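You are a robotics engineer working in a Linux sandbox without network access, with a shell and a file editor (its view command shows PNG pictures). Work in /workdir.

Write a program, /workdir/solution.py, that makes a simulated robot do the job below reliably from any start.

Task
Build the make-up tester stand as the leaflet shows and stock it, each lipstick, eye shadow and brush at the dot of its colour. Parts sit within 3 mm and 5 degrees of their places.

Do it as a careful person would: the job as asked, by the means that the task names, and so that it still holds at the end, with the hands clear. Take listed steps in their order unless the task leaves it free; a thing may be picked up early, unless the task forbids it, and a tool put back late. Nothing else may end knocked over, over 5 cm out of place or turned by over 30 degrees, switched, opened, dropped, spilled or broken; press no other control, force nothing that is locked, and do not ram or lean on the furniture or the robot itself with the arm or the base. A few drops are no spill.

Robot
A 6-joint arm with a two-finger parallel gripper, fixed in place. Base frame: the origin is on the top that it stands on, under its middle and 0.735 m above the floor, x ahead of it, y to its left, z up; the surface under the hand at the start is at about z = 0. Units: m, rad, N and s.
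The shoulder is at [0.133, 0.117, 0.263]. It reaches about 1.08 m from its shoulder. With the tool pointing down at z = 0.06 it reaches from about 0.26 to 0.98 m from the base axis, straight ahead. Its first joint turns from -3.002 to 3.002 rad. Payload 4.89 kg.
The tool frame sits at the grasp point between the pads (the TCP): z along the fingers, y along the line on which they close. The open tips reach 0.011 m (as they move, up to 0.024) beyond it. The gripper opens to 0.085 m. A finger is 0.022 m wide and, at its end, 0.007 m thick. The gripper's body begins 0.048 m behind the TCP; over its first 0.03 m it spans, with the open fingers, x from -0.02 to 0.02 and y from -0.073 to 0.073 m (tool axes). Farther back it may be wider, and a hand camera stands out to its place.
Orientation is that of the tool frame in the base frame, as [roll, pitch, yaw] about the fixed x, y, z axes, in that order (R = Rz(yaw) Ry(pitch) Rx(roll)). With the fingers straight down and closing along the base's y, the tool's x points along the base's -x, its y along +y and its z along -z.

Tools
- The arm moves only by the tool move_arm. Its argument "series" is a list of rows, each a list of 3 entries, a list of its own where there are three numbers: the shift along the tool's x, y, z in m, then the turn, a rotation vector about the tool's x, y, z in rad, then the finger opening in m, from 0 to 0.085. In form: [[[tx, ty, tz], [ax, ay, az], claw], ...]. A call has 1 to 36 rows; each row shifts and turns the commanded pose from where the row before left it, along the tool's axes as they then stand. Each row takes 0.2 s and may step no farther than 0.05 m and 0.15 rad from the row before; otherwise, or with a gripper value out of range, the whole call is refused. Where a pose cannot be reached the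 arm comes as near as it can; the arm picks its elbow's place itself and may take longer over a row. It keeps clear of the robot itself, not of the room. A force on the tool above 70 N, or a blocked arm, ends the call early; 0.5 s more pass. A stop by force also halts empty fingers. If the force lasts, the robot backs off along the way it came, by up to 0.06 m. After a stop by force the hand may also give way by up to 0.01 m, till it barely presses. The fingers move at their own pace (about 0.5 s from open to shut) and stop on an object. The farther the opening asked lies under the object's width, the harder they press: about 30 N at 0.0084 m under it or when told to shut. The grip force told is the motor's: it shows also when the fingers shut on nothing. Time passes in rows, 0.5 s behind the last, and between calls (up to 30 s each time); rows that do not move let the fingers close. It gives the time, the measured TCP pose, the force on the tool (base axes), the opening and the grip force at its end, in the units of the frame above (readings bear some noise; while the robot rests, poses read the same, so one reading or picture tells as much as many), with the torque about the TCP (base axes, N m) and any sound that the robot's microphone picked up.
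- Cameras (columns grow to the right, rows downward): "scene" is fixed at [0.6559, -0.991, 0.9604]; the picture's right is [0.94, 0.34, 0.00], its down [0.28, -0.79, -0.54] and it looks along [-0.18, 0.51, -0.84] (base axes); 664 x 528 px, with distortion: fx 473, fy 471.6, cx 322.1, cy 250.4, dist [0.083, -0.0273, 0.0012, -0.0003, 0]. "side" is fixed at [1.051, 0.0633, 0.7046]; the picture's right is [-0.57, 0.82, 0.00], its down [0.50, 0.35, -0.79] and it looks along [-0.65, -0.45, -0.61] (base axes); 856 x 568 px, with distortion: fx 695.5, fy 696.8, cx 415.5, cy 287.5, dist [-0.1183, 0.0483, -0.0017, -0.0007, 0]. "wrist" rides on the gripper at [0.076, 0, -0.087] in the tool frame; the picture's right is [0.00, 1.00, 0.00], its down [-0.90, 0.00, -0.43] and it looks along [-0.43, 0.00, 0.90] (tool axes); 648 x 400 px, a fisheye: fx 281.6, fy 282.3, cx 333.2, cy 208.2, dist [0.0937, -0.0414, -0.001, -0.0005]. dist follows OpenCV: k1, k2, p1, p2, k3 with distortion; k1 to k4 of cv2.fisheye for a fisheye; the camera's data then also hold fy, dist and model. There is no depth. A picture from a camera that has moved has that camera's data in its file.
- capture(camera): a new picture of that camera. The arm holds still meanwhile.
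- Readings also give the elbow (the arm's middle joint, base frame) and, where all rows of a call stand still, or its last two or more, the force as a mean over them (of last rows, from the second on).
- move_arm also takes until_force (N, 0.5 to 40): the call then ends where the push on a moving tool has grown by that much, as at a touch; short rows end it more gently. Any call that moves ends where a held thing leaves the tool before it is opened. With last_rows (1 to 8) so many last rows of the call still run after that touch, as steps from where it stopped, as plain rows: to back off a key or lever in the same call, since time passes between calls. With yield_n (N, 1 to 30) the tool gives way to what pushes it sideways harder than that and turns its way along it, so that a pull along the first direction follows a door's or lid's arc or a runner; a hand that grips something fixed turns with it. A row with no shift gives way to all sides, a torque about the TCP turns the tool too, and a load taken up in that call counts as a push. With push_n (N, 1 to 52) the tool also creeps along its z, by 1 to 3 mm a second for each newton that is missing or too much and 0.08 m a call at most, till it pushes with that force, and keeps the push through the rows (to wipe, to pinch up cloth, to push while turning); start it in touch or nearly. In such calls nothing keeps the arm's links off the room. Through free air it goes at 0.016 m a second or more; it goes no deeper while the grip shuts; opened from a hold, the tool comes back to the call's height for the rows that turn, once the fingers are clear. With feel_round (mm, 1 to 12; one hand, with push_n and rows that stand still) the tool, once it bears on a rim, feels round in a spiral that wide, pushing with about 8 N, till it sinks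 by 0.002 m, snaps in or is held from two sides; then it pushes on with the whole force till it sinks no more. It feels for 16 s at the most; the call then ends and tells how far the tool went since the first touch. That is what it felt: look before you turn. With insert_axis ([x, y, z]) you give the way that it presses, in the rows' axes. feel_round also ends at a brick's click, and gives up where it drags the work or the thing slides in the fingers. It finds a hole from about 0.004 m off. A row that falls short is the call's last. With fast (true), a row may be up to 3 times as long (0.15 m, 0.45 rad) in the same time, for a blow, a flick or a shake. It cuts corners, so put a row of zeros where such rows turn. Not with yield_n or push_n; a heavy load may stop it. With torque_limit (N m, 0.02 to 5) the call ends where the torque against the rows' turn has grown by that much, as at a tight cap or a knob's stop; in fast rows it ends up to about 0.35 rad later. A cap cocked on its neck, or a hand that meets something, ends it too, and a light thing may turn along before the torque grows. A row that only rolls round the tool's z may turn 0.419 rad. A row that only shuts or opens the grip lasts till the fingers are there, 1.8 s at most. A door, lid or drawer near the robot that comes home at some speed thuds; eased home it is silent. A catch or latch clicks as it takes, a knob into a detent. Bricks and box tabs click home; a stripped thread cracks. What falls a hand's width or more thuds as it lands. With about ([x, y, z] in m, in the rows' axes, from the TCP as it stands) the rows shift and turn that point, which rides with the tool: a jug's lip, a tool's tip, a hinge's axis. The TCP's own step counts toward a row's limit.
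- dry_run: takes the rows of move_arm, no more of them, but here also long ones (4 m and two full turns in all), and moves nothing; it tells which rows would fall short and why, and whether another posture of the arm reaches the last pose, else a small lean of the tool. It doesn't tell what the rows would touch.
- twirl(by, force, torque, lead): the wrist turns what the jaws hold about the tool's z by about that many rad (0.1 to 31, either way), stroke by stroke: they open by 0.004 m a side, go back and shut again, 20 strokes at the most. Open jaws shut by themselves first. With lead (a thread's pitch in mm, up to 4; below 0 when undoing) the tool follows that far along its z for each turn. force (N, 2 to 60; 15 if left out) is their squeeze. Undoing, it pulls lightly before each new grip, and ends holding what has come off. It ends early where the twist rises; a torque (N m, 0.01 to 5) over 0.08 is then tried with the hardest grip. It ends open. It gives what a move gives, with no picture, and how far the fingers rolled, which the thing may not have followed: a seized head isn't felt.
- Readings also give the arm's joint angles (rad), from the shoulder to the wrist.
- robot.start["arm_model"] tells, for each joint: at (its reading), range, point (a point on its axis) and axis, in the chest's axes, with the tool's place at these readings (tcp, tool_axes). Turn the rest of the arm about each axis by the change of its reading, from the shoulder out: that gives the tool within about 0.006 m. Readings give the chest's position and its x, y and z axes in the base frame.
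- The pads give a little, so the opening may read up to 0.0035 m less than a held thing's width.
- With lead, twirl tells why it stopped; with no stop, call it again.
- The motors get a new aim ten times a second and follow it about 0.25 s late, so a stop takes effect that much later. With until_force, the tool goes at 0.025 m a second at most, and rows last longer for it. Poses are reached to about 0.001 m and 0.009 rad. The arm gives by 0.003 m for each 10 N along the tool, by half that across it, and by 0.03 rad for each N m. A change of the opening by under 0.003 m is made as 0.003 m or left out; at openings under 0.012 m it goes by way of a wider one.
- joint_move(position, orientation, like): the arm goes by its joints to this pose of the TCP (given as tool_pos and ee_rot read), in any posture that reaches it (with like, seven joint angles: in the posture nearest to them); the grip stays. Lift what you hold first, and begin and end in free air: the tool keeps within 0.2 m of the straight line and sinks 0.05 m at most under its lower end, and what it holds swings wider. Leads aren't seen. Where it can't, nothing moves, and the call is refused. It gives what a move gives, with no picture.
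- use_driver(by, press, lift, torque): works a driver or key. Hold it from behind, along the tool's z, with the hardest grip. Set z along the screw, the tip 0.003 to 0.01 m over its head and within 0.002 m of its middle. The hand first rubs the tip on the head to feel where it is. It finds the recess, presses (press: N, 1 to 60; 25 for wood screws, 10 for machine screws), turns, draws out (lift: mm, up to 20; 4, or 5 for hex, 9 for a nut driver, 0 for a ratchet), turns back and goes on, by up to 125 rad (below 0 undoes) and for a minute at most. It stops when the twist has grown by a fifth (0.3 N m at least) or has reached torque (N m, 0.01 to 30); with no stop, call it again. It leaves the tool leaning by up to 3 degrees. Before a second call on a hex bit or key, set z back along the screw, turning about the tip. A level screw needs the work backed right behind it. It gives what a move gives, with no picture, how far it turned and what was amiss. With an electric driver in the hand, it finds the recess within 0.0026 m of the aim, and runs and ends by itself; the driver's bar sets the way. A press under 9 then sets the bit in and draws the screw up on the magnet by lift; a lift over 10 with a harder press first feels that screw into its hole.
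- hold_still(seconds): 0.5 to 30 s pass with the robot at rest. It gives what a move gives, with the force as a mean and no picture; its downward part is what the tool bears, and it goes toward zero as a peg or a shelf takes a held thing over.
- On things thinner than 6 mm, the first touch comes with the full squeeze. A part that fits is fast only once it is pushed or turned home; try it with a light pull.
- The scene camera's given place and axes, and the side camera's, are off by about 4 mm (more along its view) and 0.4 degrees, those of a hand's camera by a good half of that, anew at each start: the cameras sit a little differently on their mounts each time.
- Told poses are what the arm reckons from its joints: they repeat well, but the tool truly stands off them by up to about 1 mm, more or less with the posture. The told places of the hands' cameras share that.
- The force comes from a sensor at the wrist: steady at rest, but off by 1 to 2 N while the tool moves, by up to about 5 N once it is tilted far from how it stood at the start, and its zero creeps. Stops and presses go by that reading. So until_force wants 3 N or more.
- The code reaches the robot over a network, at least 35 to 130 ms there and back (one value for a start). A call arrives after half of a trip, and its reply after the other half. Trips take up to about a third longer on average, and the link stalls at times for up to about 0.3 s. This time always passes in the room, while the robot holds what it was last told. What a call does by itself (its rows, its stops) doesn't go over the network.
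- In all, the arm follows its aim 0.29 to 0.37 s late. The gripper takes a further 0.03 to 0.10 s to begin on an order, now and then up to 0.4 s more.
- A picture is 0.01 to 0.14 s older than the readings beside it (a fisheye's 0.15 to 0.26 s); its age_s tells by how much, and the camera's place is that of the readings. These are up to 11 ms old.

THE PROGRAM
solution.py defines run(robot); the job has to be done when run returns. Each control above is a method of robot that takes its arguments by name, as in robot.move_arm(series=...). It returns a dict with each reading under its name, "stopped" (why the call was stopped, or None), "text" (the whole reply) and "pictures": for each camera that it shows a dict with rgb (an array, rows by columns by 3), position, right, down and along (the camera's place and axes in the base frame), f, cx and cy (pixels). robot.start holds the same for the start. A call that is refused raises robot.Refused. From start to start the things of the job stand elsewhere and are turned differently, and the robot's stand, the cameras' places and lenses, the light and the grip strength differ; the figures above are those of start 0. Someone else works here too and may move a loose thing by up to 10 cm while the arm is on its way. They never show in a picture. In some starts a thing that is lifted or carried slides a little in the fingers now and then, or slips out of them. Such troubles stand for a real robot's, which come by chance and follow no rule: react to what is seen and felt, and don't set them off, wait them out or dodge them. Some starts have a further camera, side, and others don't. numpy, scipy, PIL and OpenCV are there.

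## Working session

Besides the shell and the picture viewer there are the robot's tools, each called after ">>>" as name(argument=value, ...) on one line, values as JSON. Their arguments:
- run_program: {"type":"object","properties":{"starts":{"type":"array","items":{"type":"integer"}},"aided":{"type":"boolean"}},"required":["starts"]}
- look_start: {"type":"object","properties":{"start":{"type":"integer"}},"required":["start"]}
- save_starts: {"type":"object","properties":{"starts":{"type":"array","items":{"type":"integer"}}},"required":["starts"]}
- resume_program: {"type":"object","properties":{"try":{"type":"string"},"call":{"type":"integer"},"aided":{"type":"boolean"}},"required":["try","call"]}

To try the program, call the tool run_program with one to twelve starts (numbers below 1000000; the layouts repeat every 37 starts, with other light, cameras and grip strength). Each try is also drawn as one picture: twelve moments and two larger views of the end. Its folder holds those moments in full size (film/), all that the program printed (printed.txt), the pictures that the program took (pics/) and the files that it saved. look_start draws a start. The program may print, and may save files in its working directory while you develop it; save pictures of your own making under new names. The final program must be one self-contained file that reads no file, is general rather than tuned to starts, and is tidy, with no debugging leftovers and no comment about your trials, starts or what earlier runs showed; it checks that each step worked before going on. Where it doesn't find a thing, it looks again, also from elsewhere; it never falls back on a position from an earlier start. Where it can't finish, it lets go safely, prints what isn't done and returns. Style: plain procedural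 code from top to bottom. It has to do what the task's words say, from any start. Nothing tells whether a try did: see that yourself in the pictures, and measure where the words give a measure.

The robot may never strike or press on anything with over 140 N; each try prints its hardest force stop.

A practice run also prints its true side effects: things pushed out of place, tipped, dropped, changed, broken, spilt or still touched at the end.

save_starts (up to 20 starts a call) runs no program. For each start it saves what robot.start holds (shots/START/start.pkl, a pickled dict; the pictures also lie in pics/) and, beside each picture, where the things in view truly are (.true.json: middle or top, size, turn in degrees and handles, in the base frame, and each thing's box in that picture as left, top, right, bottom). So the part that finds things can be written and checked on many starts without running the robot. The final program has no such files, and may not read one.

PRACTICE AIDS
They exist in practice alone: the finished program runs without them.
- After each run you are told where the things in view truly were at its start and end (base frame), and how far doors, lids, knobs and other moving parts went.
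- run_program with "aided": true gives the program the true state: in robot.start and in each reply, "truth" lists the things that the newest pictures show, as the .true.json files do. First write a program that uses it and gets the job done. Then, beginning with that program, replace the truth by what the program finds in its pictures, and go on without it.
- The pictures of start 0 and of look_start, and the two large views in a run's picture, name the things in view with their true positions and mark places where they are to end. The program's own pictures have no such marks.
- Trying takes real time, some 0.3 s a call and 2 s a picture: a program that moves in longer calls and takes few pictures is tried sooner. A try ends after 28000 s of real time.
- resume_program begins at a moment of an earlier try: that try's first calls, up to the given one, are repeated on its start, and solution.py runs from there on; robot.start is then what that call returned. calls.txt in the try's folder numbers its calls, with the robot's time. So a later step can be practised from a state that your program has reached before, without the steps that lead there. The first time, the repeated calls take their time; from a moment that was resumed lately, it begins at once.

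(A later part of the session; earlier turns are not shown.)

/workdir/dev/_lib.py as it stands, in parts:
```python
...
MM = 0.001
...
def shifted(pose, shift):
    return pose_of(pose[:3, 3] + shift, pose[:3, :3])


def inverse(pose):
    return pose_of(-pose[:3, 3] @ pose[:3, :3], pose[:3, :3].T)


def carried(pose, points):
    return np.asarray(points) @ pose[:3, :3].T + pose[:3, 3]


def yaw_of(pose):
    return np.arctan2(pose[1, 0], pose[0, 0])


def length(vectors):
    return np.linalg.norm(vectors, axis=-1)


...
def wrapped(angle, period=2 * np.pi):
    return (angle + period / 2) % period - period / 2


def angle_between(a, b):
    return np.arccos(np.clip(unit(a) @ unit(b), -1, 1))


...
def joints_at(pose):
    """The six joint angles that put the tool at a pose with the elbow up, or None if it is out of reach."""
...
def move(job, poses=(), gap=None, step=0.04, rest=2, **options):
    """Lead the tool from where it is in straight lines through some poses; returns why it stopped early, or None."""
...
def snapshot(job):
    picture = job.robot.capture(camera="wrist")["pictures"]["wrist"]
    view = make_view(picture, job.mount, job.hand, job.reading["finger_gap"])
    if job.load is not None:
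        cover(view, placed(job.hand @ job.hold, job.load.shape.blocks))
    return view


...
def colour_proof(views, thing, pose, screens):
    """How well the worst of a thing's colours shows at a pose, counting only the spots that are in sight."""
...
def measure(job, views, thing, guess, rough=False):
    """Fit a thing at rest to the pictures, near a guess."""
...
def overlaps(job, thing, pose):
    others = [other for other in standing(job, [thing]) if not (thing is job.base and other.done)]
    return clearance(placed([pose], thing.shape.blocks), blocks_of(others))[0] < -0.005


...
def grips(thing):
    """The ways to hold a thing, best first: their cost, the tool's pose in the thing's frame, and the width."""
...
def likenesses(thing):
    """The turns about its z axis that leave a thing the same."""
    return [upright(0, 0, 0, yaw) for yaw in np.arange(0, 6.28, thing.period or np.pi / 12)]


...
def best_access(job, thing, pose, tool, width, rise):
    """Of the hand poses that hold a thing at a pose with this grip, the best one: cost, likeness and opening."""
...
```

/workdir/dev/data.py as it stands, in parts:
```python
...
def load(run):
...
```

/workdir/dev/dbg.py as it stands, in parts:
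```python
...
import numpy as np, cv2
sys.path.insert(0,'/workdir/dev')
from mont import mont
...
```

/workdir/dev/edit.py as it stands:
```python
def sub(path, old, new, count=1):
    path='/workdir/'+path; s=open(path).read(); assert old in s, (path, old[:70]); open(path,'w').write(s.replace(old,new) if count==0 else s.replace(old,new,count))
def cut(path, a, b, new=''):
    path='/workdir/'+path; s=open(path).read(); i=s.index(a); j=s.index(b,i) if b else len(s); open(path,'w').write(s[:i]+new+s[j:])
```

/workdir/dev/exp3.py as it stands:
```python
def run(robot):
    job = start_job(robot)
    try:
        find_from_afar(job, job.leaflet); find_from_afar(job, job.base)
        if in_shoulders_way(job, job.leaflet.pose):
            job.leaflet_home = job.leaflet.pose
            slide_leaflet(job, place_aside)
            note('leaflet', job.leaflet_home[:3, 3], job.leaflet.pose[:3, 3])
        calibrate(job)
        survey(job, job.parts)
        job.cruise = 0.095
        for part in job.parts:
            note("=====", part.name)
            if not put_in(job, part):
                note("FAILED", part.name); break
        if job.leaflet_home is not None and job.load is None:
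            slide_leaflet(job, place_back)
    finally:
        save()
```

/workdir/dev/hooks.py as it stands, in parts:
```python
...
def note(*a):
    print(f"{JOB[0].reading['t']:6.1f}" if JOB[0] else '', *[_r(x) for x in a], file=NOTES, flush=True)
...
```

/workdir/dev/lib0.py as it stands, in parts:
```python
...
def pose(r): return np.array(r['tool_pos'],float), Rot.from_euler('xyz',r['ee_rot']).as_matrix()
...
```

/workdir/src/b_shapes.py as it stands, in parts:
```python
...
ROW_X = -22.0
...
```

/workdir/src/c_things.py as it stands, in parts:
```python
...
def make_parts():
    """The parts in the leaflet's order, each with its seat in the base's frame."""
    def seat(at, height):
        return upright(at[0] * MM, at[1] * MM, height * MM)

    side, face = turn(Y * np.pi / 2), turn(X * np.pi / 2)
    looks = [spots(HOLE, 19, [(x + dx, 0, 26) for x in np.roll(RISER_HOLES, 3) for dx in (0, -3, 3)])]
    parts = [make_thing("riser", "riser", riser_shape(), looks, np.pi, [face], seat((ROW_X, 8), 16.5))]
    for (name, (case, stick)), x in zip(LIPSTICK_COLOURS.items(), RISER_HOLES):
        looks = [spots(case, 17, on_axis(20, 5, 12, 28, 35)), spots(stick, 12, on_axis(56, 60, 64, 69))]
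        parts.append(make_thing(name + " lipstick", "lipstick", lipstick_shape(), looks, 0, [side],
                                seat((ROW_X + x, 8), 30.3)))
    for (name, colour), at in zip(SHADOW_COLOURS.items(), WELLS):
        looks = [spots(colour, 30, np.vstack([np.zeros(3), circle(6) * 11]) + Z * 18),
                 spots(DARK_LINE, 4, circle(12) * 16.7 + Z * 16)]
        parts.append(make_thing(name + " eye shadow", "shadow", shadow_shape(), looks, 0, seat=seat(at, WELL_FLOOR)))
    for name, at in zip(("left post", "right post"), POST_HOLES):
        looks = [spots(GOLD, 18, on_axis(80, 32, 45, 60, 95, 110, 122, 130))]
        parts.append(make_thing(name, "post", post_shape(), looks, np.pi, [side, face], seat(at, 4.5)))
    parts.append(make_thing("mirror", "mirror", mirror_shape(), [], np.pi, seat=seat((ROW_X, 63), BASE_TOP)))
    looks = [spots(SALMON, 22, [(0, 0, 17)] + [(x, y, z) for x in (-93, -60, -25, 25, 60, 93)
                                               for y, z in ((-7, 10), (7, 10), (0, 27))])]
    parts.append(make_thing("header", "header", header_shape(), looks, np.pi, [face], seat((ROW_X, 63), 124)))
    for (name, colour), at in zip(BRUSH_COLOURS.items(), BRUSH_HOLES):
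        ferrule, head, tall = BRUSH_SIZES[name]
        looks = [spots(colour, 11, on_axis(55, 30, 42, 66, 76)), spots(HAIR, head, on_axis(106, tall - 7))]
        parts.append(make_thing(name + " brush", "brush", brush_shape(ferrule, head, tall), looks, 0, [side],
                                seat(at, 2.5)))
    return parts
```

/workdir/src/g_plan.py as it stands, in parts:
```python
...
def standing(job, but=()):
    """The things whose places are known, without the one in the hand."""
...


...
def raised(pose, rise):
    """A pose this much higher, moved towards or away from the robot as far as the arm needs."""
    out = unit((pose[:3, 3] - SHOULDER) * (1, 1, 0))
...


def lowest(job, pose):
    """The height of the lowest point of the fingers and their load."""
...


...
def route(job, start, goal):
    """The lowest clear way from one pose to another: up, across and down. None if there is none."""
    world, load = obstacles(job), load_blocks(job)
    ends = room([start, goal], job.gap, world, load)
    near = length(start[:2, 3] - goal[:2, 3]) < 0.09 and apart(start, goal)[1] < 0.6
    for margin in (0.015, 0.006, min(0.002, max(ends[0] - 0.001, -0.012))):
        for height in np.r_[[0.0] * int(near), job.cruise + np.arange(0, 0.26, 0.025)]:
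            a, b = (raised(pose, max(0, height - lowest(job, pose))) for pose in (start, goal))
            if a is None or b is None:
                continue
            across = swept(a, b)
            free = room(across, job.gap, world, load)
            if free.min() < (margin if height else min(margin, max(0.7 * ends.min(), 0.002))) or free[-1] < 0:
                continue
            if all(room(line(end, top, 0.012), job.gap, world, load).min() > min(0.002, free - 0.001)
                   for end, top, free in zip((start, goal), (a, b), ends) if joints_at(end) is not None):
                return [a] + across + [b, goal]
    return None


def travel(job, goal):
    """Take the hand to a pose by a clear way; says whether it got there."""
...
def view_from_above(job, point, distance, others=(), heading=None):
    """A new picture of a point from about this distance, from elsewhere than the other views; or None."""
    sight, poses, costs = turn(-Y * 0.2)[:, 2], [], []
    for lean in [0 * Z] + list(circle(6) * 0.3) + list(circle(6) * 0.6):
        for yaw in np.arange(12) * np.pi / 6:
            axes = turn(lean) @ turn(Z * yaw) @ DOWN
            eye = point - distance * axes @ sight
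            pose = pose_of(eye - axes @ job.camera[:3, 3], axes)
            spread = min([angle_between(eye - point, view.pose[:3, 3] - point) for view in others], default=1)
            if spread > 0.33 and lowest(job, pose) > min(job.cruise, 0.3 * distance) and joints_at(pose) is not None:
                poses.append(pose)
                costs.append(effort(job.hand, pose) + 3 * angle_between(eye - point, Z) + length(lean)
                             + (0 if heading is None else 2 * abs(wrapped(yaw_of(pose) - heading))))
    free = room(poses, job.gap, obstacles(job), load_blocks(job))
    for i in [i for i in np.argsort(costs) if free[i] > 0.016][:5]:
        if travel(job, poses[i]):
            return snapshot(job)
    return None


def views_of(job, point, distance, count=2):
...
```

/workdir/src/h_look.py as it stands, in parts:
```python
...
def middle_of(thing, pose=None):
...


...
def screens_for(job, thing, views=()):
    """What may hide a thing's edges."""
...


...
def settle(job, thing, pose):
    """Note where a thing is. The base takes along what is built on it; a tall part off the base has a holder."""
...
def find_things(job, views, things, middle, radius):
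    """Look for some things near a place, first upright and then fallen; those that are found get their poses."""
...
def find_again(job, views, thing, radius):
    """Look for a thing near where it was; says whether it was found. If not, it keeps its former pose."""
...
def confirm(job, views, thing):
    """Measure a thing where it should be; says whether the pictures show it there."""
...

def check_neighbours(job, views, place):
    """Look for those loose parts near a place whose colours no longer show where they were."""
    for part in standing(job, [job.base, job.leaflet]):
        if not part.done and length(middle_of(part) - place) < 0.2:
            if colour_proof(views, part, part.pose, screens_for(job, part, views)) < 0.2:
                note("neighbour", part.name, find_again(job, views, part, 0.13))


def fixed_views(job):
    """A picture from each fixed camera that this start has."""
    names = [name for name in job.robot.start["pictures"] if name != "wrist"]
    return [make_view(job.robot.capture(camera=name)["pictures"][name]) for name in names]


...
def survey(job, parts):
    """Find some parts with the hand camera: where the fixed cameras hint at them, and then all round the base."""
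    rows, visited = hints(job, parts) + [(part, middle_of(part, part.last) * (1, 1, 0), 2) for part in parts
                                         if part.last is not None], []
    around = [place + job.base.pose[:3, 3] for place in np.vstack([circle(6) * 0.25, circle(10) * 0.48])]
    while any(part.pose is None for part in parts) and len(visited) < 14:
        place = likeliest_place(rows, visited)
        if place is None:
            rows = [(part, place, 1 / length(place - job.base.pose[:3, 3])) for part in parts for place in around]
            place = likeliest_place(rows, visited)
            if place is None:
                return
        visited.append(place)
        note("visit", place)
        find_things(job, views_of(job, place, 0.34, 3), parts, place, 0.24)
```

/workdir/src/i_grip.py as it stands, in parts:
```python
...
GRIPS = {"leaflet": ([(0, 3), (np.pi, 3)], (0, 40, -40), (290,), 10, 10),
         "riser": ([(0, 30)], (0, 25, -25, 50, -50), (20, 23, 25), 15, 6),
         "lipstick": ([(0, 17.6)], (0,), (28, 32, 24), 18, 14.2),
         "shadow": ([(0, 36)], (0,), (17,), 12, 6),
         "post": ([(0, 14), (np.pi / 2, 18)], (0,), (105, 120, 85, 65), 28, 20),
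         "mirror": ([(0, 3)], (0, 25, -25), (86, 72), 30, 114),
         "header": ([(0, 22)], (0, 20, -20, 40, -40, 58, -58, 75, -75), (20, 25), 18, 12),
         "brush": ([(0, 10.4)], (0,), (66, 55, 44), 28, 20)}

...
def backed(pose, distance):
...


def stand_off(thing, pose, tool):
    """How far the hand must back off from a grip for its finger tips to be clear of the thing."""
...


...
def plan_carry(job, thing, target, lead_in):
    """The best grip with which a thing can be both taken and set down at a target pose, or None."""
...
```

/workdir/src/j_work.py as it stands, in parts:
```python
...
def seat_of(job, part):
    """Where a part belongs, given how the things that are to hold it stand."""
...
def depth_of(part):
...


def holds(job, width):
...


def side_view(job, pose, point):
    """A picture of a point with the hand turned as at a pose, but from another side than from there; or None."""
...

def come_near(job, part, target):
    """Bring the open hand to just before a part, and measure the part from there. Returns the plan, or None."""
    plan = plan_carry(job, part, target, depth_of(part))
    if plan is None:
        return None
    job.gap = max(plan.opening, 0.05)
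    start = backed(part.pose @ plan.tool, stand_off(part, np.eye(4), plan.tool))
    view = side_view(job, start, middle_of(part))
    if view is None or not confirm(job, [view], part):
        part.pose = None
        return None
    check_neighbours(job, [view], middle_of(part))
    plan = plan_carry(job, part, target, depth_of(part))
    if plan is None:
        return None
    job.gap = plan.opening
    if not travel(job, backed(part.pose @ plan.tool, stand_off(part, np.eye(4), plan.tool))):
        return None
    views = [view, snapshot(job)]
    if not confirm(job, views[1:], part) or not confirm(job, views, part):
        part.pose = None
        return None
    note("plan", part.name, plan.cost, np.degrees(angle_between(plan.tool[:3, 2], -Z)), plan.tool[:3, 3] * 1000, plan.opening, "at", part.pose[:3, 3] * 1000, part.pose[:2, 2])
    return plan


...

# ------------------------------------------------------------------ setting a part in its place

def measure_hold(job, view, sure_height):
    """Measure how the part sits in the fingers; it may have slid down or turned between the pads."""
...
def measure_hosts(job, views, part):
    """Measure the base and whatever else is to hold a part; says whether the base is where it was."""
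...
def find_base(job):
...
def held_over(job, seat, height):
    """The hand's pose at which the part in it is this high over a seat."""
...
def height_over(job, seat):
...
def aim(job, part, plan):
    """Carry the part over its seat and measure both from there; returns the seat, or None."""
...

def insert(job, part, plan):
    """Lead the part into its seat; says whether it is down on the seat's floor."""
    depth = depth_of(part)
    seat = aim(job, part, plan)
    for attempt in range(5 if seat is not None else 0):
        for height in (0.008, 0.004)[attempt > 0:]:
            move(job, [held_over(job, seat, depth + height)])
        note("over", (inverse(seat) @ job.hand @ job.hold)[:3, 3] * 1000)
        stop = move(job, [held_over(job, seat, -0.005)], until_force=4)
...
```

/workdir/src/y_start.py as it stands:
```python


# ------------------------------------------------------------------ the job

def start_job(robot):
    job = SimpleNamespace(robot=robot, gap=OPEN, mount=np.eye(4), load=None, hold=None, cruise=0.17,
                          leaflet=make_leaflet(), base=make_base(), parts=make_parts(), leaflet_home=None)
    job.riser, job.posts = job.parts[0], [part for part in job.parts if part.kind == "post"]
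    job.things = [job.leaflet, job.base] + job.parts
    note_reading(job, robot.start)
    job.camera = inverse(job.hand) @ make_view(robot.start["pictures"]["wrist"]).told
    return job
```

```bash
cd /workdir; cat > /tmp/e.py <<'E'
import sys; sys.path.insert(0,'/workdir/dev')
from edit import *
# ---- seats
sub('src/c_things.py','seat((ROW_X + x, 8), 30.3)','seat((ROW_X + x, 8), 30)')
sub('src/c_things.py','seat((ROW_X, 63), 124)','seat((ROW_X, 63), 126.5)')
sub('src/c_things.py','                                seat(at, 2.5)','                                seat(at, 4.5)')
sub('src/i_grip.py','(28, 32, 24), 18, 14.2)','(28, 32, 24), 18, 14.5)')
sub('src/i_grip.py','(105, 120, 85, 65), 28, 20)','(105, 120, 85, 65), 28, 18)')
sub('src/i_grip.py','(86, 72), 30, 114)','(86, 72), 30, 116)')
sub('src/i_grip.py','(66, 55, 44), 28, 20)','(66, 55, 44), 28, 18)')
# ---- cruise
sub('src/g_plan.py','''        for height in np.r_[[0.0] * int(near), job.cruise + np.arange(0, 0.26, 0.025)]:''','''        for height in np.r_[[0.0] * int(near), np.arange(0.16 if job.load is None else 0.095, 0.4, 0.025)]:''')
sub('src/g_plan.py','lowest(job, pose) > min(job.cruise, 0.3 * distance)','lowest(job, pose) > 0.3 * distance')
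sub('src/y_start.py',' cruise=0.17,','')
# ---- looking again
cut('src/h_look.py','def check_neighbours','def fixed_views','''def loose_parts(job, place, radius):
    return [part for part in standing(job, [job.base, job.leaflet])
            if not part.done and length((middle_of(part) - place)[:2]) < radius]


def look_over(job, place):
    """Look afresh at all the parts that stand round a place, and for those that are missing."""
    views = views_of(job, place, 0.34, 3)
    doubted = [part for part in loose_parts(job, place, 0.22) if not confirm(job, views, part)]
    for part in doubted:
        part.pose = None
    find_things(job, views, job.parts, place, 0.24)
    for part in doubted:
        part.pose = part.last if part.pose is None else part.pose


def check_neighbours(job, views, place):
    """Look for those loose parts near a place whose colours no longer show where they were."""
    for part in loose_parts(job, place, 0.2):
        if colour_proof(views, part, part.pose, screens_for(job, part, views)) < 0.15:
            note("neighbour", part.name, find_again(job, views, part, 0.13))


''')
sub('src/h_look.py','''        find_things(job, views_of(job, place, 0.34, 3), parts, place, 0.24)''','''        look_over(job, place)''')
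cut('src/j_work.py','def come_near','# ------------------------------------------------------------------ setting a part','''def come_near(job, part):
    """Bring the open hand to just before a part and measure the part from there. Returns the plan, or None."""
    views = []
    for _ in range(4):
        plan = plan_carry(job, part, seat_of(job, part), depth_of(part))
        if plan is None:
            note("no plan")
            return None
        start = backed(part.pose @ plan.tool, stand_off(part, np.eye(4), plan.tool))
        job.gap = plan.opening if views else max(plan.opening, 0.05)
        if views and not travel(job, start):
            note("no way")
            return None
        views = views[:1] + [snapshot(job) if views else side_view(job, start, middle_of(part))]
        expected = part.pose
        if views[-1] is None or not confirm(job, views[-1:], part) or len(views) > 1 and not confirm(job, views, part):
            part.pose = None
            return None
        check_neighbours(job, views[-1:], middle_of(part))
        if len(views) > 1 and length(middle_of(part) - middle_of(part, expected)) < 0.004:
            note("plan", part.name, plan.cost, np.degrees(angle_between(plan.tool[:3, 2], -Z)), plan.tool[:3, 3] * 1000, plan.opening, "at", part.pose[:3, 3] * 1000, part.pose[:2, 2])
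            return plan
    return None


def take(job, part, plan):
    """Close in on a part, grip it and lift it clear; says whether it is in the hand."""
    grip, start = part.pose @ plan.tool, job.hand
    move(job, [backed(grip, stand_off(part, np.eye(4), plan.tool))])
    unloaded = job.reading["wrist_force"][2]
    stop = move(job, [backed(grip, 0.004)], until_force=5) or move(job, [grip], until_force=5)
    if not stop:
        move(job, gap=plan.width - 0.009, rest=4)
    note("grip", stop, (inverse(grip) @ job.hand)[:3, 3] * 1000, job.reading["finger_gap"], job.reading["grasp_force"], job.reading["wrist_force"])
    if not stop and holds(job, plan.width):
        hold, grip = inverse(job.hand) @ part.pose, job.hand
        job.load, job.hold = part, shifted(hold, -Y * carried(hold, plan.tool[:3, 3])[1])
        move(job, [shifted(grip, Z * GRIPS[part.kind][3] * MM)], step=0.008, rest=3)
        note("lifted", job.reading["finger_gap"], job.reading["wrist_force"][2] - unloaded)
        if holds(job, plan.width) and unloaded - job.reading["wrist_force"][2] < 3.2:
            return True
        if holds(job, plan.width):
            move(job, [grip], until_force=10)
        else:
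            start = shifted(job.hand, Z * 0.01)
        job.load = None
    move(job, gap=plan.opening, rest=3)
    move(job, [start], step=0.015)
    return False


''')
cut('src/j_work.py','def insert','','''def lower(job, seat, force):
    """Lower the part towards a seat until it bears; returns how far it is still above the seat."""
    stop = move(job, [held_over(job, seat, -0.008)], until_force=force)
    note("touch", force, bool(stop), (inverse(seat) @ job.hand @ job.hold)[:3, 3] * 1000, job.reading["wrist_force"], job.reading["ft_torque"])
    return height_over(job, seat)


def insert(job, part, plan):
    """Lead the part into its seat; says whether it is down on the seat's floor."""
    depth = depth_of(part)
    seat = aim(job, part, plan)
    for attempt in range(6):
        if seat is None or not holds(job, plan.width):
            return False
        for height in (0.009, 0.005)[attempt > 0:]:
            move(job, [held_over(job, seat, depth + height)])
        note("over", (inverse(seat) @ job.hand @ job.hold)[:3, 3] * 1000)
        left = lower(job, seat, 4)
        if left > depth - 0.0025 and attempt % 2:
            stop = move(job, rest=3, push_n=10, feel_round=3, insert_axis=(-Z @ job.hand[:3, :3]).tolist())
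            note("felt", stop[:60] if stop else None, (inverse(seat) @ job.hand @ job.hold)[:3, 3] * 1000)
            left = height_over(job, seat)
        if 0.0015 < left < depth - 0.0025:
            left = lower(job, shifted(job.hand @ job.hold, -Z * left), 12)
        if left < min(depth - 0.0025, 0.008) and holds(job, plan.width):
            return True
        move(job, [shifted(job.hand, Z * max(0.007, depth + 0.007 - left))], step=0.008)
        view = snapshot(job)
        measure_hold(job, view, False)
        seat = seat_of(job, part) @ plan.spin if measure_hosts(job, [view], part) else aim(job, part, plan)
    return False


def let_go(job, opening):
    """Open the fingers a little and draw them back from the part."""
    part = job.load
    settle(job, part, job.hand @ job.hold)
    away = stand_off(part, part.pose, job.hand)
    move(job, gap=opening, rest=4)
    job.load = None
    move(job, [backed(job.hand, away)], step=0.012)


def put_back(job, plan):
    """Return the part in the hand to where it was taken from, or else set it down where it is."""
    origin = job.load.last
    if not travel(job, held_over(job, origin, GRIPS[job.load.kind][3] * MM + 0.005)):
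        origin = shifted(job.hand @ job.hold, -Z * lowest(job, job.hand))
    lower(job, origin, 4)
    let_go(job, plan.opening)


def note_drop(job):
    """The part has left the fingers: it is to be looked for under the hand."""
    part, job.load = job.load, None
    part.last, part.pose = job.hand @ job.hold, None
    note("DROP", part.name, part.last[:3, 3])
    move(job, [raised(job.hand, 0.03)])


def is_seated(job, part):
    """Whether a part's measured pose is that of its seat."""
    seat = job.base.pose @ part.seat
    turned = abs(wrapped(yaw_of(inverse(seat) @ part.pose), part.period)) if part.period else 0
    off = middle_of(part) - middle_of(part, seat)
    note("seated?", part.name, off * 1000, np.degrees(turned), np.degrees(angle_between(part.pose[:3, 2], Z)))
    return length(off[:2]) < 0.003 and abs(off[2]) < 0.003 and max(turned, angle_between(part.pose[:3, 2], Z)) < 0.07


def check_seat(job, part, views):
    """Look whether a part sits in its seat, in these views and if need be in new ones; notes it as done or not."""
    seen = False
    for distance in (None, 0.22, 0.28):
        views = views_of(job, middle_of(part), distance) if distance else views
        if not measure_hosts(job, views, part):
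            find_base(job)
        seen = confirm(job, views, part)
        if seen and is_seated(job, part):
            return True
    part.pose, part.done = part.pose if seen else None, False
    return False


def put_in(job, part):
    """Do one step of the leaflet; says whether the part is seen in its place."""
    for _ in range(7):
        if part.pose is None:
            survey(job, [part])
        if part.pose is None:
            return False
        plan = come_near(job, part)
        if plan is None or not take(job, part, plan):
            continue
        if insert(job, part, plan):
            part.done = True
            let_go(job, plan.release)
            views = [snapshot(job), side_view(job, job.hand, middle_of(part))]
            if check_seat(job, part, [view for view in views if view is not None]):
                return True
        elif holds(job, plan.width):
            put_back(job, plan)
        else:
            note_drop(job)
    return False
''')
sub('dev/exp3.py',"        job.cruise = 0.095\n","")
E
python3 /tmp/e.py; dev/build.sh dev/exp3.py
```

```text
(no output)
```

>>> run_program(starts=[7,0,12])

```text
start 7: the program crashed; ended at 694 s after 346 calls; force stops 0; side effects: none; picture: runs/010_start7/film.png
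truly, at the start (base frame, m): tester stand base middle [0.403, -0.436, 0.012], turned 90.0 degrees; lipstick riser middle [0.45, -0.744, 0.018], turned 90.0 degrees; beige lipstick middle [0.34, -0.14, 0.04], turned 90.0 degrees; pink lipstick middle [0.285, -0.14, 0.04], turned 90.0 degrees; orange lipstick middle [0.34, -0.07, 0.04], turned 90.0 degrees; red lipstick middle [0.282, -0.224, 0.04], turned 94.0 degrees; purple lipstick middle [0.363, -0.264, 0.04], turned 137.0 degrees; brown lipstick middle [0.299, -0.009, 0.04], turned -124.0 degrees; blue eye shadow middle [0.463, -0.1, 0.013], turned 90.0 degrees; teal eye shadow middle [0.405, -0.22, 0.013], turned 90.0 degrees; green eye shadow middle [0.426, -0.041, 0.013], turned -103.0 degrees; yellow eye shadow middle [0.463, -0.18, 0.013], turned 90.0 degrees; grey eye shadow middle [0.405, -0.14, 0.013], turned 90.0 degrees; bronzer brush middle [0.327, -0.69, 0.071], turned 90.0 degrees; blush brush middle [0.326, -0.64, 0.067], turned 90.0 degrees; eye brush middle [0.327, -0.74, 0.062], turned 90.0 degrees
truly, at the end (base frame, m): tester stand base middle [0.403, -0.436, 0.012], turned 91.0 degrees; lipstick riser middle [0.394, -0.458, 0.031], turned 91.0 degrees; beige lipstick middle [0.396, -0.54, 0.066], turned -15.0 degrees; pink lipstick middle [0.395, -0.507, 0.066], turned -164.0 degrees; orange lipstick middle [0.394, -0.474, 0.066], turned 165.0 degrees; red lipstick middle [0.394, -0.441, 0.066], turned -161.0 degrees; purple lipstick middle [0.394, -0.408, 0.066], turned 48.0 degrees; brown lipstick middle [0.393, -0.375, 0.066], turned -33.0 degrees; blue eye shadow middle [0.46, -0.537, 0.026], turned 46.0 degrees; teal eye shadow middle [0.459, -0.487, 0.026], turned 135.0 degrees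; green eye shadow middle [0.459, -0.436, 0.026], turned -103.0 degrees; yellow eye shadow middle [0.458, -0.385, 0.026], turned 135.0 degrees; grey eye shadow middle [0.458, -0.334, 0.026], turned 1.0 degrees; bronzer brush middle [0.327, -0.69, 0.071], turned 90.0 degrees; blush brush middle [0.326, -0.64, 0.067], turned 90.0 degrees; eye brush middle [0.327, -0.74, 0.062], turned 90.0 degrees
Traceback (most recent call last):
  File "solution.py", line 1684, in run
    if not put_in(job, part):
           ~~~~~~^^^^^^^^^^^
  File "solution.py", line 1539, in put_in
    survey(job, [part])
    ~~~~~~^^^^^^^^^^^^^
  File "solution.py", line 1194, in survey
    rows, visited = hints(job, parts) + [(part, middle_of(part, part.last) * (1, 1, 0), 2) for part in parts
                    ~~~~~^^^^^^^^^^^^
  File "solution.py", line 1118, in hints
    arm = np.vstack([arm_blocks(joints_at(job.hand)), placed(job.hand, hand_blocks(job.gap))])
                     ~~~~~~~~~~^^^^^^^^^^^^^^^^^^^^^
  File "solution.py", line 870, in arm_blocks
    upper, fore, wrist, _ = arm_at(joints)
                            ~~~~~~^^^^^^^^
  File "solution.py", line 665, in arm_at
    swing, lift, elbow, flex, lean, roll = joints
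    ^^^^^^^^^^^^^^^^^^^^^^^^^^^^^^^^^^^^
TypeError: cannot unpack non-iterable NoneType object

start 0: the program ran to its end; ended at 313 s after 148 calls; force stops 0; side effects: none; picture: runs/010_start0/film.png
truly, at the start (base frame, m): tester stand base middle [0.409, -0.456, 0.012], turned 91.0 degrees; lipstick riser middle [0.499, -0.805, 0.018], turned -94.0 degrees; beige lipstick middle [0.312, -0.178, 0.04], turned -92.0 degrees; pink lipstick middle [0.228, -0.14, 0.036], turned -15.0 degrees; orange lipstick middle [0.34, -0.07, 0.04], turned 90.0 degrees; red lipstick middle [0.285, -0.21, 0.04], turned 90.0 degrees; purple lipstick middle [0.332, -0.241, 0.04], turned 142.0 degrees; brown lipstick middle [0.229, -0.057, 0.036], turned 133.0 degrees; blue eye shadow middle [0.486, -0.104, 0.013], turned -42.0 degrees; teal eye shadow middle [0.429, -0.26, 0.013], turned -175.0 degrees; green eye shadow middle [0.412, -0.065, 0.013], turned 143.0 degrees; yellow eye shadow middle [0.463, -0.18, 0.013], turned 90.0 degrees; grey eye shadow middle [0.405, -0.14, 0.013], turned 90.0 degrees; bronzer brush middle [0.356, -0.747, 0.071], turned 88.0 degrees; blush brush middle [0.358, -0.697, 0.067], turned 88.0 degrees; eye brush middle [0.354, -0.797, 0.062], turned 88.0 degrees
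truly, at the end (base frame, m): tester stand base middle [0.409, -0.454, 0.012], turned 91.0 degrees; lipstick riser middle [0.401, -0.477, 0.031], turned -89.0 degrees; beige lipstick middle [0.403, -0.56, 0.066], turned 180.0 degrees; pink lipstick middle [0.402, -0.527, 0.066], turned 105.0 degrees; orange lipstick middle [0.402, -0.493, 0.066], turned 166.0 degrees; red lipstick middle [0.401, -0.46, 0.066], turned 1.0 degrees; purple lipstick middle [0.4, -0.428, 0.066], turned 54.0 degrees; brown lipstick middle [0.229, -0.057, 0.036], turned 133.0 degrees; blue eye shadow middle [0.486, -0.104, 0.013], turned -42.0 degrees; teal eye shadow middle [0.429, -0.26, 0.013], turned -175.0 degrees; green eye shadow middle [0.412, -0.065, 0.013], turned 143.0 degrees; yellow eye shadow middle [0.463, -0.18, 0.013], turned 90.0 degrees; grey eye shadow middle [0.405, -0.14, 0.013], turned 90.0 degrees; bronzer brush middle [0.356, -0.747, 0.071], turned 88.0 degrees; blush brush middle [0.358, -0.697, 0.067], turned 88.0 degrees; eye brush middle [0.354, -0.797, 0.062], turned 88.0 degrees

start 12: the program ran to its end; ended at 341 s after 162 calls; force stops 0; side effects: none; picture: runs/010_start12/film.png
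truly, at the start (base frame, m): tester stand base middle [0.423, -0.445, 0.012], turned 85.0 degrees; lipstick riser middle [0.478, -0.754, 0.018], turned 98.0 degrees; beige lipstick middle [0.327, -0.191, 0.04], turned -1.0 degrees; pink lipstick middle [0.228, -0.137, 0.036], turned -139.0 degrees; orange lipstick middle [0.34, -0.07, 0.04], turned 90.0 degrees; red lipstick middle [0.23, -0.269, 0.036], turned 163.0 degrees; purple lipstick middle [0.309, -0.27, 0.04], turned -2.0 degrees; brown lipstick middle [0.271, -0.043, 0.04], turned -148.0 degrees; blue eye shadow middle [0.463, -0.1, 0.013], turned 90.0 degrees; teal eye shadow middle [0.36, -0.255, 0.013], turned 12.0 degrees; green eye shadow middle [0.405, -0.042, 0.013], turned -126.0 degrees; yellow eye shadow middle [0.465, -0.17, 0.013], turned 127.0 degrees; grey eye shadow middle [0.405, -0.14, 0.013], turned 90.0 degrees; bronzer brush middle [0.348, -0.716, 0.071], turned 98.0 degrees; blush brush middle [0.342, -0.667, 0.067], turned 98.0 degrees; eye brush middle [0.355, -0.766, 0.062], turned 98.0 degrees
truly, at the end (base frame, m): tester stand base middle [0.423, -0.445, 0.012], turned 85.0 degrees; lipstick riser middle [0.414, -0.466, 0.031], turned 85.0 degrees; beige lipstick middle [0.407, -0.549, 0.066], turned -107.0 degrees; pink lipstick middle [0.409, -0.515, 0.066], turned -2.0 degrees; orange lipstick middle [0.34, -0.07, 0.04], turned 90.0 degrees; red lipstick middle [0.23, -0.269, 0.036], turned 163.0 degrees; purple lipstick middle [0.309, -0.27, 0.04], turned -2.0 degrees; brown lipstick middle [0.271, -0.043, 0.04], turned -148.0 degrees; blue eye shadow middle [0.463, -0.1, 0.013], turned 90.0 degrees; teal eye shadow middle [0.36, -0.255, 0.013], turned 12.0 degrees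; green eye shadow middle [0.405, -0.042, 0.013], turned -126.0 degrees; yellow eye shadow middle [0.465, -0.17, 0.013], turned 127.0 degrees; grey eye shadow middle [0.405, -0.14, 0.013], turned 90.0 degrees; bronzer brush middle [0.348, -0.716, 0.071], turned 98.0 degrees; blush brush middle [0.342, -0.667, 0.067], turned 98.0 degrees; eye brush middle [0.355, -0.766, 0.062], turned 98.0 degrees
```

```bash
cd /workdir; cat > dev/n.sh <<'E'
#!/bin/bash
# condensed notes: n.sh run [from-pattern]
awk -v p="$2" 'p==""||$0~p{f=1} f' /workdir/runs/$1*/notes.txt | grep -v " sight " | sed -E 's/stopped in row [0-9]+: [a-z ;,'"'"']*/STOP /; s/([0-9]\.[0-9]{2})[0-9]+/\1/g; s/, /,/g' | cut -c1-${3:-150}
E
chmod +x dev/n.sh; dev/n.sh 010_start7 "= mirror"; echo; dev/n.sh 010_start0 "= brown" | head -20; echo;  dev/n.sh 010_start12 "= orange" | head -20
```

```text
 313.2 ===== brown lipstick
 313.2 no plan
 313.2 no plan
 313.2 no plan
 313.2 no plan
 313.2 no plan
 313.2 no plan
 313.2 no plan
 313.2 FAILED brown lipstick

 183.2 ===== orange lipstick
 189.9 confirm orange lipstick [0.40,0.03,1.65] 0.70 0.71 0.71
 193.9 confirm orange lipstick [-1.19,0.07,-2.67] 0.19 0.77 0.77
 193.9 visit [0.33,-0.06,0.0]
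 208.4 confirm purple lipstick [0.10,0.48,1.74] 0.66 0.74 0.74
 208.4 confirm blue eye shadow [-0.22,0.03,0.74] 0.92 0.81 0.81
 208.4 confirm teal eye shadow [0.08,0.00,0.14] 0.87 0.84 0.84
 208.4 confirm green eye shadow [0.20,-0.18,0.40] 0.93 0.79 0.79
 208.4 confirm yellow eye shadow [0.16,0.01,0.08] 0.93 0.84 0.84
 208.4 confirm grey eye shadow [0.14,0.09,0.09] 0.98 0.79 0.79
 214.4 confirm orange lipstick [0.18,0.27,2.14] 0.78 0.68 0.68
 218.4 confirm orange lipstick [-0.76,-0.39,-2.74] 0.19 0.76 0.76
 218.4 visit [0.33,-0.06,0.0]
 232.9 confirm purple lipstick [0.18,0.35,0.35] 0.60 0.71 0.71
 232.9 confirm blue eye shadow [0.14,-0.02,0.04] 0.89 0.82 0.82
 232.9 confirm teal eye shadow [0.14,0.07,0.29] 0.82 0.86 0.86
 232.9 confirm green eye shadow [0.00,-0.02,0.20] 0.90 0.80 0.80
 232.9 confirm yellow eye shadow [0.08,0.06,0.08] 0.91 0.84 0.84
 232.9 confirm grey eye shadow [0.11,-0.07,0.05] 0.96 0.81 0.81
 238.9 confirm orange lipstick [0.09,0.31,2.40] 0.79 0.69 0.69
```

View /workdir/runs/010_start7/film.png

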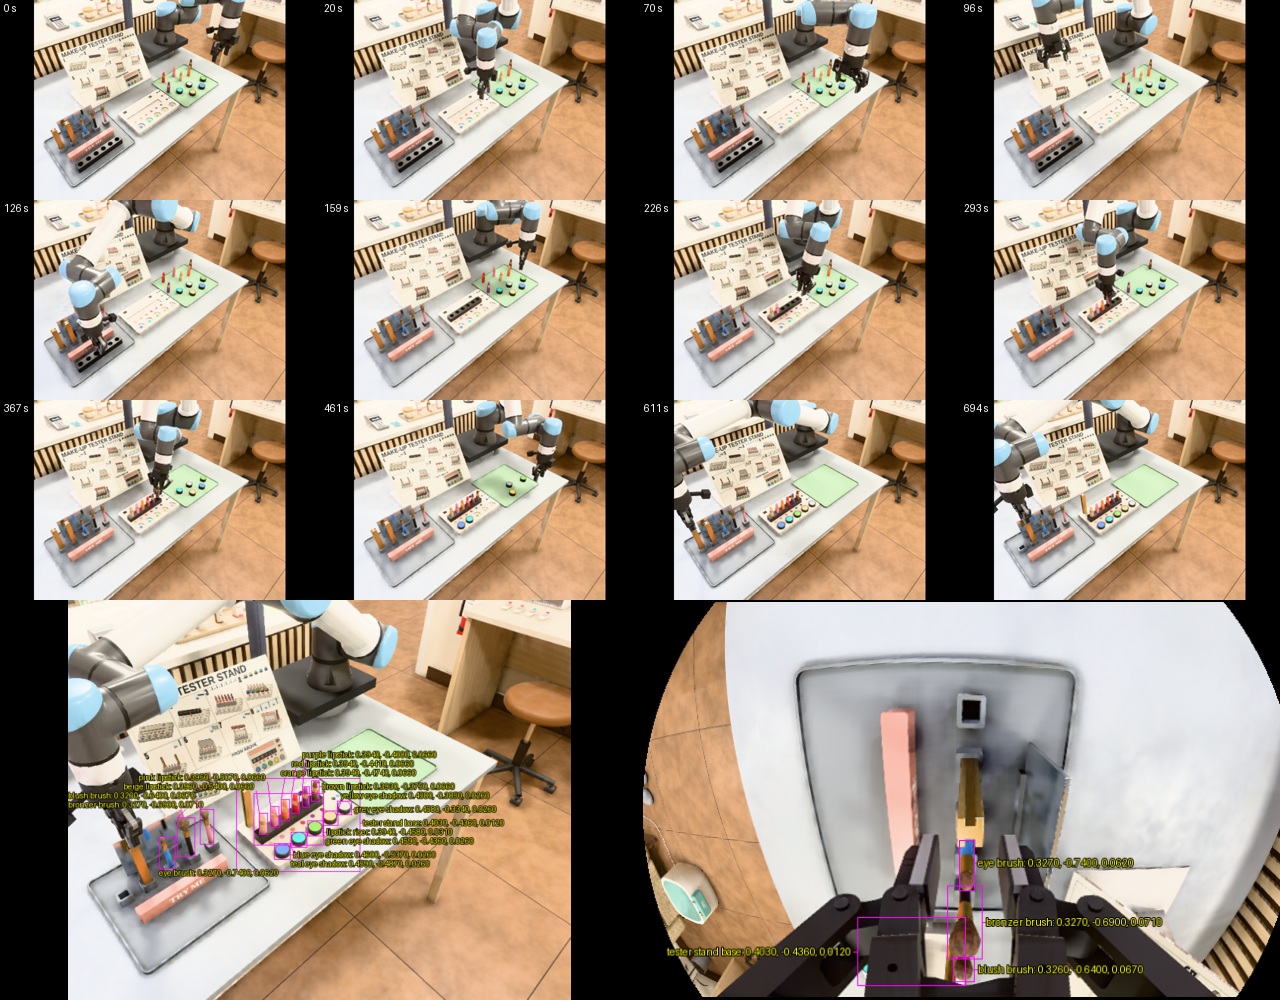

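```bash
cd /workdir; dev/n.sh 010_start7 "= left post"; cat > dev/np.py <<'E'
from data import *
run,name=sys.argv[1:3]; job,D,V=load(run); e=D['log'][-1]
for t in job.things: t.pose=D['poses'][t.name]; t.last=t.pose; t.done=t.name in e['done'] and t.name!=name
for t in job.parts: t.holder=e['holders'][t.name]
job.hand=e['hand']
t=[x for x in job.things if x.name==name][0]; t.pose=t.pose if t.pose is not None else [x['poses'][name] for x in D['log'] if x['poses'][name] is not None][-1]
print(t.pose[:3,3],t.pose[2,2]); target=seat_of(job,t); seen={}
for cost,tool,w in grips(t):
    tilt=round(np.degrees(np.arctan2(tool[0,2],-tool[2,2]))); 
    a=best_access(job,t,t.pose,tool,w,GRIPS[t.kind][3]*MM); b=best_access(job,t,target,tool,w,depth_of(t)+.012)
    r=sum(joints_at(t.pose@l@tool) is not None for l in likenesses(t))
    s=seen.setdefault(tilt,[0,0,0,0]); s[0]+=1; s[1]+=a is not None; s[2]+=b is not None; s[3]=max(s[3],r)
print(sorted(seen.items()))
print([(j['range']) for j in job.robot.start['arm_model']['joints']] if 'joints' in job.robot.start['arm_model'] else job.robot.start['arm_model'])
E
python3 dev/np.py 010_start0 "brown lipstick"
```

```text
 555.2 ===== left post
 561.4 confirm left post [-0.39,0.54,0.70] 0.70 0.60 0.50
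 561.4 neighbour header True
 564.6 confirm left post [0.18,-0.57,-0.45] 0.19 0.77 0.69
 564.6 visit [0.32,-0.84,0.0]
 576.4 confirm right post [0.51,0.33,1.16] 0.51 0.55 0.48
 576.4 confirm mirror [0.80,2.03,0.61] 1.0 0.65 0.57
 576.4 confirm header [2.14,-2.11,-1.19] 0.34 0.32 0.28
 576.4 confirm eye brush [2.38,0.96,0.13] 0.59 0.59 0.46
 576.4 confirm blush brush [1.14,0.70,-0.27] 0.52 0.60 0.38
 576.4 confirm bronzer brush [0.47,1.99,1.07] 0.64 0.58 0.46
 585.4 confirm left post [-0.10,-0.64,0.26] 0.72 0.56 0.47
 588.8 confirm left post [0.34,-1.37,-1.22] 0.20 0.71 0.63
 588.8 confirm left post [0.14,1.12,1.60] 0.44 0.65 0.57
 588.8 plan left post 0.05 0.0 [0.0,0.0,120.48] 0.02 at [327.05,-843.62,4.04] [-0.00,-0.00]
 595.1 SHORT (np.float64(0.04),np.float64(0.27)) [-1.42,1.12,0.0,0.51,1.63,1.56,3.05] t: 595.1 tool_pos: [0.32,-0.84,0.17] ee_rot: [-3.13,0.00,-1.33] 
 596.0 SHORT (np.float64(0.04),np.float64(0.27)) [-1.42,1.13,0.0,0.51,1.63,1.56,3.05] t: 596.0 tool_pos: [0.32,-0.84,0.17] ee_rot: [-3.13,0.00,-1.33] 
 597.7 grip None [1.02,3.62,-47.98] 0.00 0.0 [0.8,-0.6,1.2]
 607.5 confirm left post [-0.66,0.17,1.39] 0.75 0.56 0.48
 610.6 confirm left post [0.74,-0.64,-1.17] 0.16 0.80 0.71
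 610.6 visit [0.32,-0.84,0.0]
 622.7 confirm right post [0.21,-0.42,-0.52] 0.50 0.55 0.47
 622.7 confirm mirror [0.20,0.34,-0.70] 1.0 0.64 0.57
 622.7 confirm header [0.49,-0.23,-0.36] 0.63 0.56 0.49
 622.7 confirm eye brush [-0.10,1.94,-0.93] 0.57 0.61 0.47
 622.7 confirm blush brush [-0.58,1.34,-1.39] 0.59 0.57 0.34
 622.7 confirm bronzer brush [0.43,0.48,-0.89] 0.61 0.59 0.46
 632.6 confirm left post [-0.00,0.92,0.29] 0.71 0.53 0.45
 635.8 confirm left post [0.87,-1.86,-0.42] 0.23 0.69 0.61
 635.8 confirm left post [0.49,1.19,1.58] 0.46 0.71 0.63
 635.8 plan left post 0.05 0.0 [0.0,0.0,120.48] 0.02 at [327.54,-843.37,4.50] [-0.00,-0.00]
 643.5 grip None [-0.26,-0.23,-0.52] 0.01 34.2 [1.1,-0.9,1.6]
 645.6 lifted 0.01 -0.8
 653.1 hold [0.34,-0.20,0.00] [-0.07,-0.01,0.01] 0.82 0.51
 653.1 hold [-3.18,-0.07,0.45] [-0.07,1.37,-0.00] 0.67 0.48
 653.1 host base [0.16,-0.14,0.00] [-0.0,0.0,0.03] 0.86 0.12
 655.8 over [0.54,-0.32,23.16]
 657.8 touch 4 True [-0.11,-0.10,0.76] [1.8,-1.4,1.1] [-0.1,0.14,-0.02]
 664.9 host base [-0.02,0.00,-0.00] [0.0,0.0,0.09] 0.99 0.09
 664.9 confirm left post [-0.50,-0.41,0.15] 0.26 0.70 0.53
 664.9 seated? left post [-0.17,-0.05,0.91] 1.49 0.45
 664.9 ===== right post
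 670.3 confirm right post [1.15,1.23,0.09] 0.65 0.80 0.70
 673.9 confirm right post [-4.24,1.26,2.60] 0.25 0.75 0.68
 673.9 confirm right post [1.62,-1.31,-2.42] 0.42 0.75 0.67
 673.9 plan right post 0.08 0.0 [0.0,0.0,120.48] 0.02 at [327.00,-793.70,3.78] [0.00,-0.00]
 685.9 grip None [-0.13,-0.36,-0.03] 0.01 32.7 [1.1,-0.3,1.2]
 688.0 lifted 0.01 -0.7
 690.2 touch 4 True [0.61,0.60,3.55] [1.6,-0.4,2.0] [0.01,0.13,-0.02]
[ 0.6109038  -0.91216074  0.00669534] 0.0006941051480074056
[(-90, [9, 0, 3, 0]), (-75, [9, 0, 5, 0]), (-60, [9, 0, 5, 0]), (-45, [9, 0, 6, 0]), (-30, [9, 0, 6, 0]), (-15, [9, 0, 8, 0]), (0, [9, 0, 8, 0]), (15, [9, 0, 8, 0]), (30, [9, 0, 6, 0]), (45, [9, 0, 6, 0]), (60, [9, 0, 5, 0]), (75, [9, 0, 0, 0]), (90, [9, 0, 0, 0])]
{'at': [-0.56112, -0.12636, 0.0, 2.13558, 2.0094, 1.57062, -0.5613], 'range': [[-2.96706, 2.96706], [-1.65806, 1.95477], [0.0, 0.0], [0.03491, 2.86234], [-1.15192, 4.76475], [-2.96706, 2.96706], [-3.05433, 3.05433]], 'point': [[0.06, 0.0, 0.0], [0.1334, 0.1168, 0.0], [0.1334, 0.1168, 0.0], [0.0184, 0.0344, 0.4216], [0.3188, -0.1544, 0.2552], [0.3864, -0.0469, 0.2552], [0.4711, -0.1001, 0.1552]], 'axis': [[0.0, 0.0, 1.0], [0.5322, 0.8466, 0.0], [0.0, 0.0, 0.0], [0.5322, 0.8466, 0.0], [-0.5322, -0.8466, 0.0], [-0.8466, 0.5322, -0.0002], [0.0003, 0.0001, -1.0]], 'slides': [False, False, False, False, False, False, False], 'tcp': [0.4712, -0.1001, 0.0132], 'tool_axes': [[-1.0, -0.0002, -0.0003], [-0.0002, 1.0, 0.0001], [0.0003, 0.0001, -1.0]]}
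```

```bash
cd /workdir; grep "sight brown" runs/010_start0/notes.txt | head; cat > dev/cf.py <<'E'
from data import *
import multiprocessing as mp
def state(job,e):
    for t in job.things: t.pose=t.last=e['poses'][t.name]; t.done=t.name in e['done']
    for t in job.parts: t.holder=e['holders'][t.name]
def targets(run):
    N=[l for l in open(f'/workdir/runs/{run}/notes.txt') if '=====' in l]
    return [(float(l.split()[0]),l.split('=====')[1].strip()) for l in N]
def one(run):
    job,D,V=load(run); T=targets(run); rng=np.random.default_rng(0); rows=[]
    for i,e in enumerate(D['log'][:-1]):
        if 'come_near' not in e['tag']: continue
        name=[n for t,n in T if t<e['t']][-1]; state(job,e); t=[x for x in job.things if x.name==name][0]; pose=t.pose
        if pose is None: continue
        for k in range(4):
            a=rng.uniform(0,6.28); g=shifted(pose,np.array([np.cos(a),np.sin(a),0])*rng.uniform(.025,.07)*(k>0))
            if k and overlaps(job,t,g): continue
            f=measure(job,[V[i]],t,g,True); p=colour_proof([V[i]],t,f.pose,screens_for(job,t))
            rows.append((t.kind,k>0,e['tag'][:4],f.share,f.support,p,run,i,name))
    return rows
if __name__=='__main__':
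    R=sum(mp.Pool(2).map(one,sys.argv[1:],1),[])
    for kind in GRIPS:
        for tag in('side','come'):
            A=np.array([r[3:6] for r in R if r[0]==kind and not r[1] and r[2]==tag]); B=np.array([r[3:6] for r in R if r[0]==kind and r[1] and r[2]==tag])
            if len(A): print(kind,tag,len(A),'true min',A.min(0).round(2),'med',np.median(A,0).round(2),'| false',len(B),B[np.argsort(-B[:,0])[:3]].round(2).tolist() if len(B) else '')
    print([(r[6:],round(float(r[5]),2)) for r in R if not r[1] and r[5]<0.3 and r[0]!='post'][:12])
E
python3 dev/cf.py 009_start7 010_start0 010_start12 010_start7
```

```text
  45.6 sight brown lipstick [0.3485, -0.9038, 0.0404] 1.0 0.3937 0.0799 0.3307 0.3307
  45.6 sight brown lipstick [0.353, -0.8536, 0.0376] 1.0 0.291 0.2118 0.2934 0.2941
  45.6 sight brown lipstick [0.3693, -0.9352, 0.0374] 1.0 0.2891 0.054 0.2732 0.2732
  45.6 sight brown lipstick [0.3729, -0.9086, 0.0395] 1.0 0.2792 0.1132 0.2441 0.2441
  45.6 sight brown lipstick [0.6085, -0.9344, 0.0068] 0.0025 0.3907 0.7582 0.371 0.371
  45.6 sight brown lipstick [0.6084, -0.9485, 0.0067] 0.0007 0.3726 0.7324 0.4095 0.4095
riser side 4 true min [0.78 0.61 0.87] med [0.8  0.65 0.9 ] | false 10 [[0.38999998569488525, 0.33000001311302185, 0.07000000029802322], [0.36000001430511475, 0.25, 0.05000000074505806], [0.36000001430511475, 0.23999999463558197, 0.05000000074505806]]
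riser come 4 true min [0.66 0.6  0.81] med [0.68 0.67 0.84] | false 12 [[0.6600000262260437, 0.550000011920929, 0.8199999928474426], [0.6600000262260437, 0.550000011920929, 0.8199999928474426], [0.6600000262260437, 0.5400000214576721, 0.8399999737739563]]
lipstick side 27 true min [0.54 0.54 0.39] med [0.69 0.69 0.78] | false 78 [[0.32, 0.32, 0.12], [0.29, 0.29, 0.12], [0.28, 0.28, 0.12]]
lipstick come 26 true min [0.47 0.47 0.16] med [0.76 0.76 0.35] | false 72 [[0.86, 0.43, 0.23], [0.23, 0.18, 0.13], [0.23, 0.23, 0.14]]
shadow side 10 true min [0.95 0.95 0.85] med [1.   1.   0.94] | false 27 [[0.21, 0.21, 0.09], [0.21, 0.21, 0.09], [0.21, 0.1, 0.22]]
shadow come 10 true min [0.79 0.79 0.76] med [0.85 0.85 0.83] | false 26 [[0.17, 0.11, 0.14], [0.14, 0.14, 0.22], [0.12, 0.07, 0.14]]
post side 8 true min [0.53 0.45 0.57] med [0.58 0.5  0.71] | false 21 [[0.3, 0.28, 0.06], [0.3, 0.3, 0.31], [0.29, 0.26, 0.07]]
post come 7 true min [0.69 0.59 0.17] med [0.77 0.69 0.24] | false 18 [[0.36000001430511475, 0.36000001430511475, 0.07000000029802322], [0.30000001192092896, 0.28999999165534973, 0.27000001072883606], [0.2800000011920929, 0.2800000011920929, 0.07999999821186066]]
[(('009_start7', 28, 'orange lipstick'), 0.22), (('009_start7', 40, 'brown lipstick'), 0.16), (('010_start0', 29, 'orange lipstick'), 0.21), (('010_start12', 28, 'orange lipstick'), 0.2), (('010_start12', 33, 'orange lipstick'), 0.19), (('010_start12', 38, 'orange lipstick'), 0.16), (('010_start12', 43, 'orange lipstick'), 0.17), (('010_start12', 48, 'orange lipstick'), 0.19), (('010_start12', 53, 'orange lipstick'), 0.16), (('010_start7', 37, 'orange lipstick'), 0.24), (('010_start7', 52, 'brown lipstick'), 0.25)]
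```

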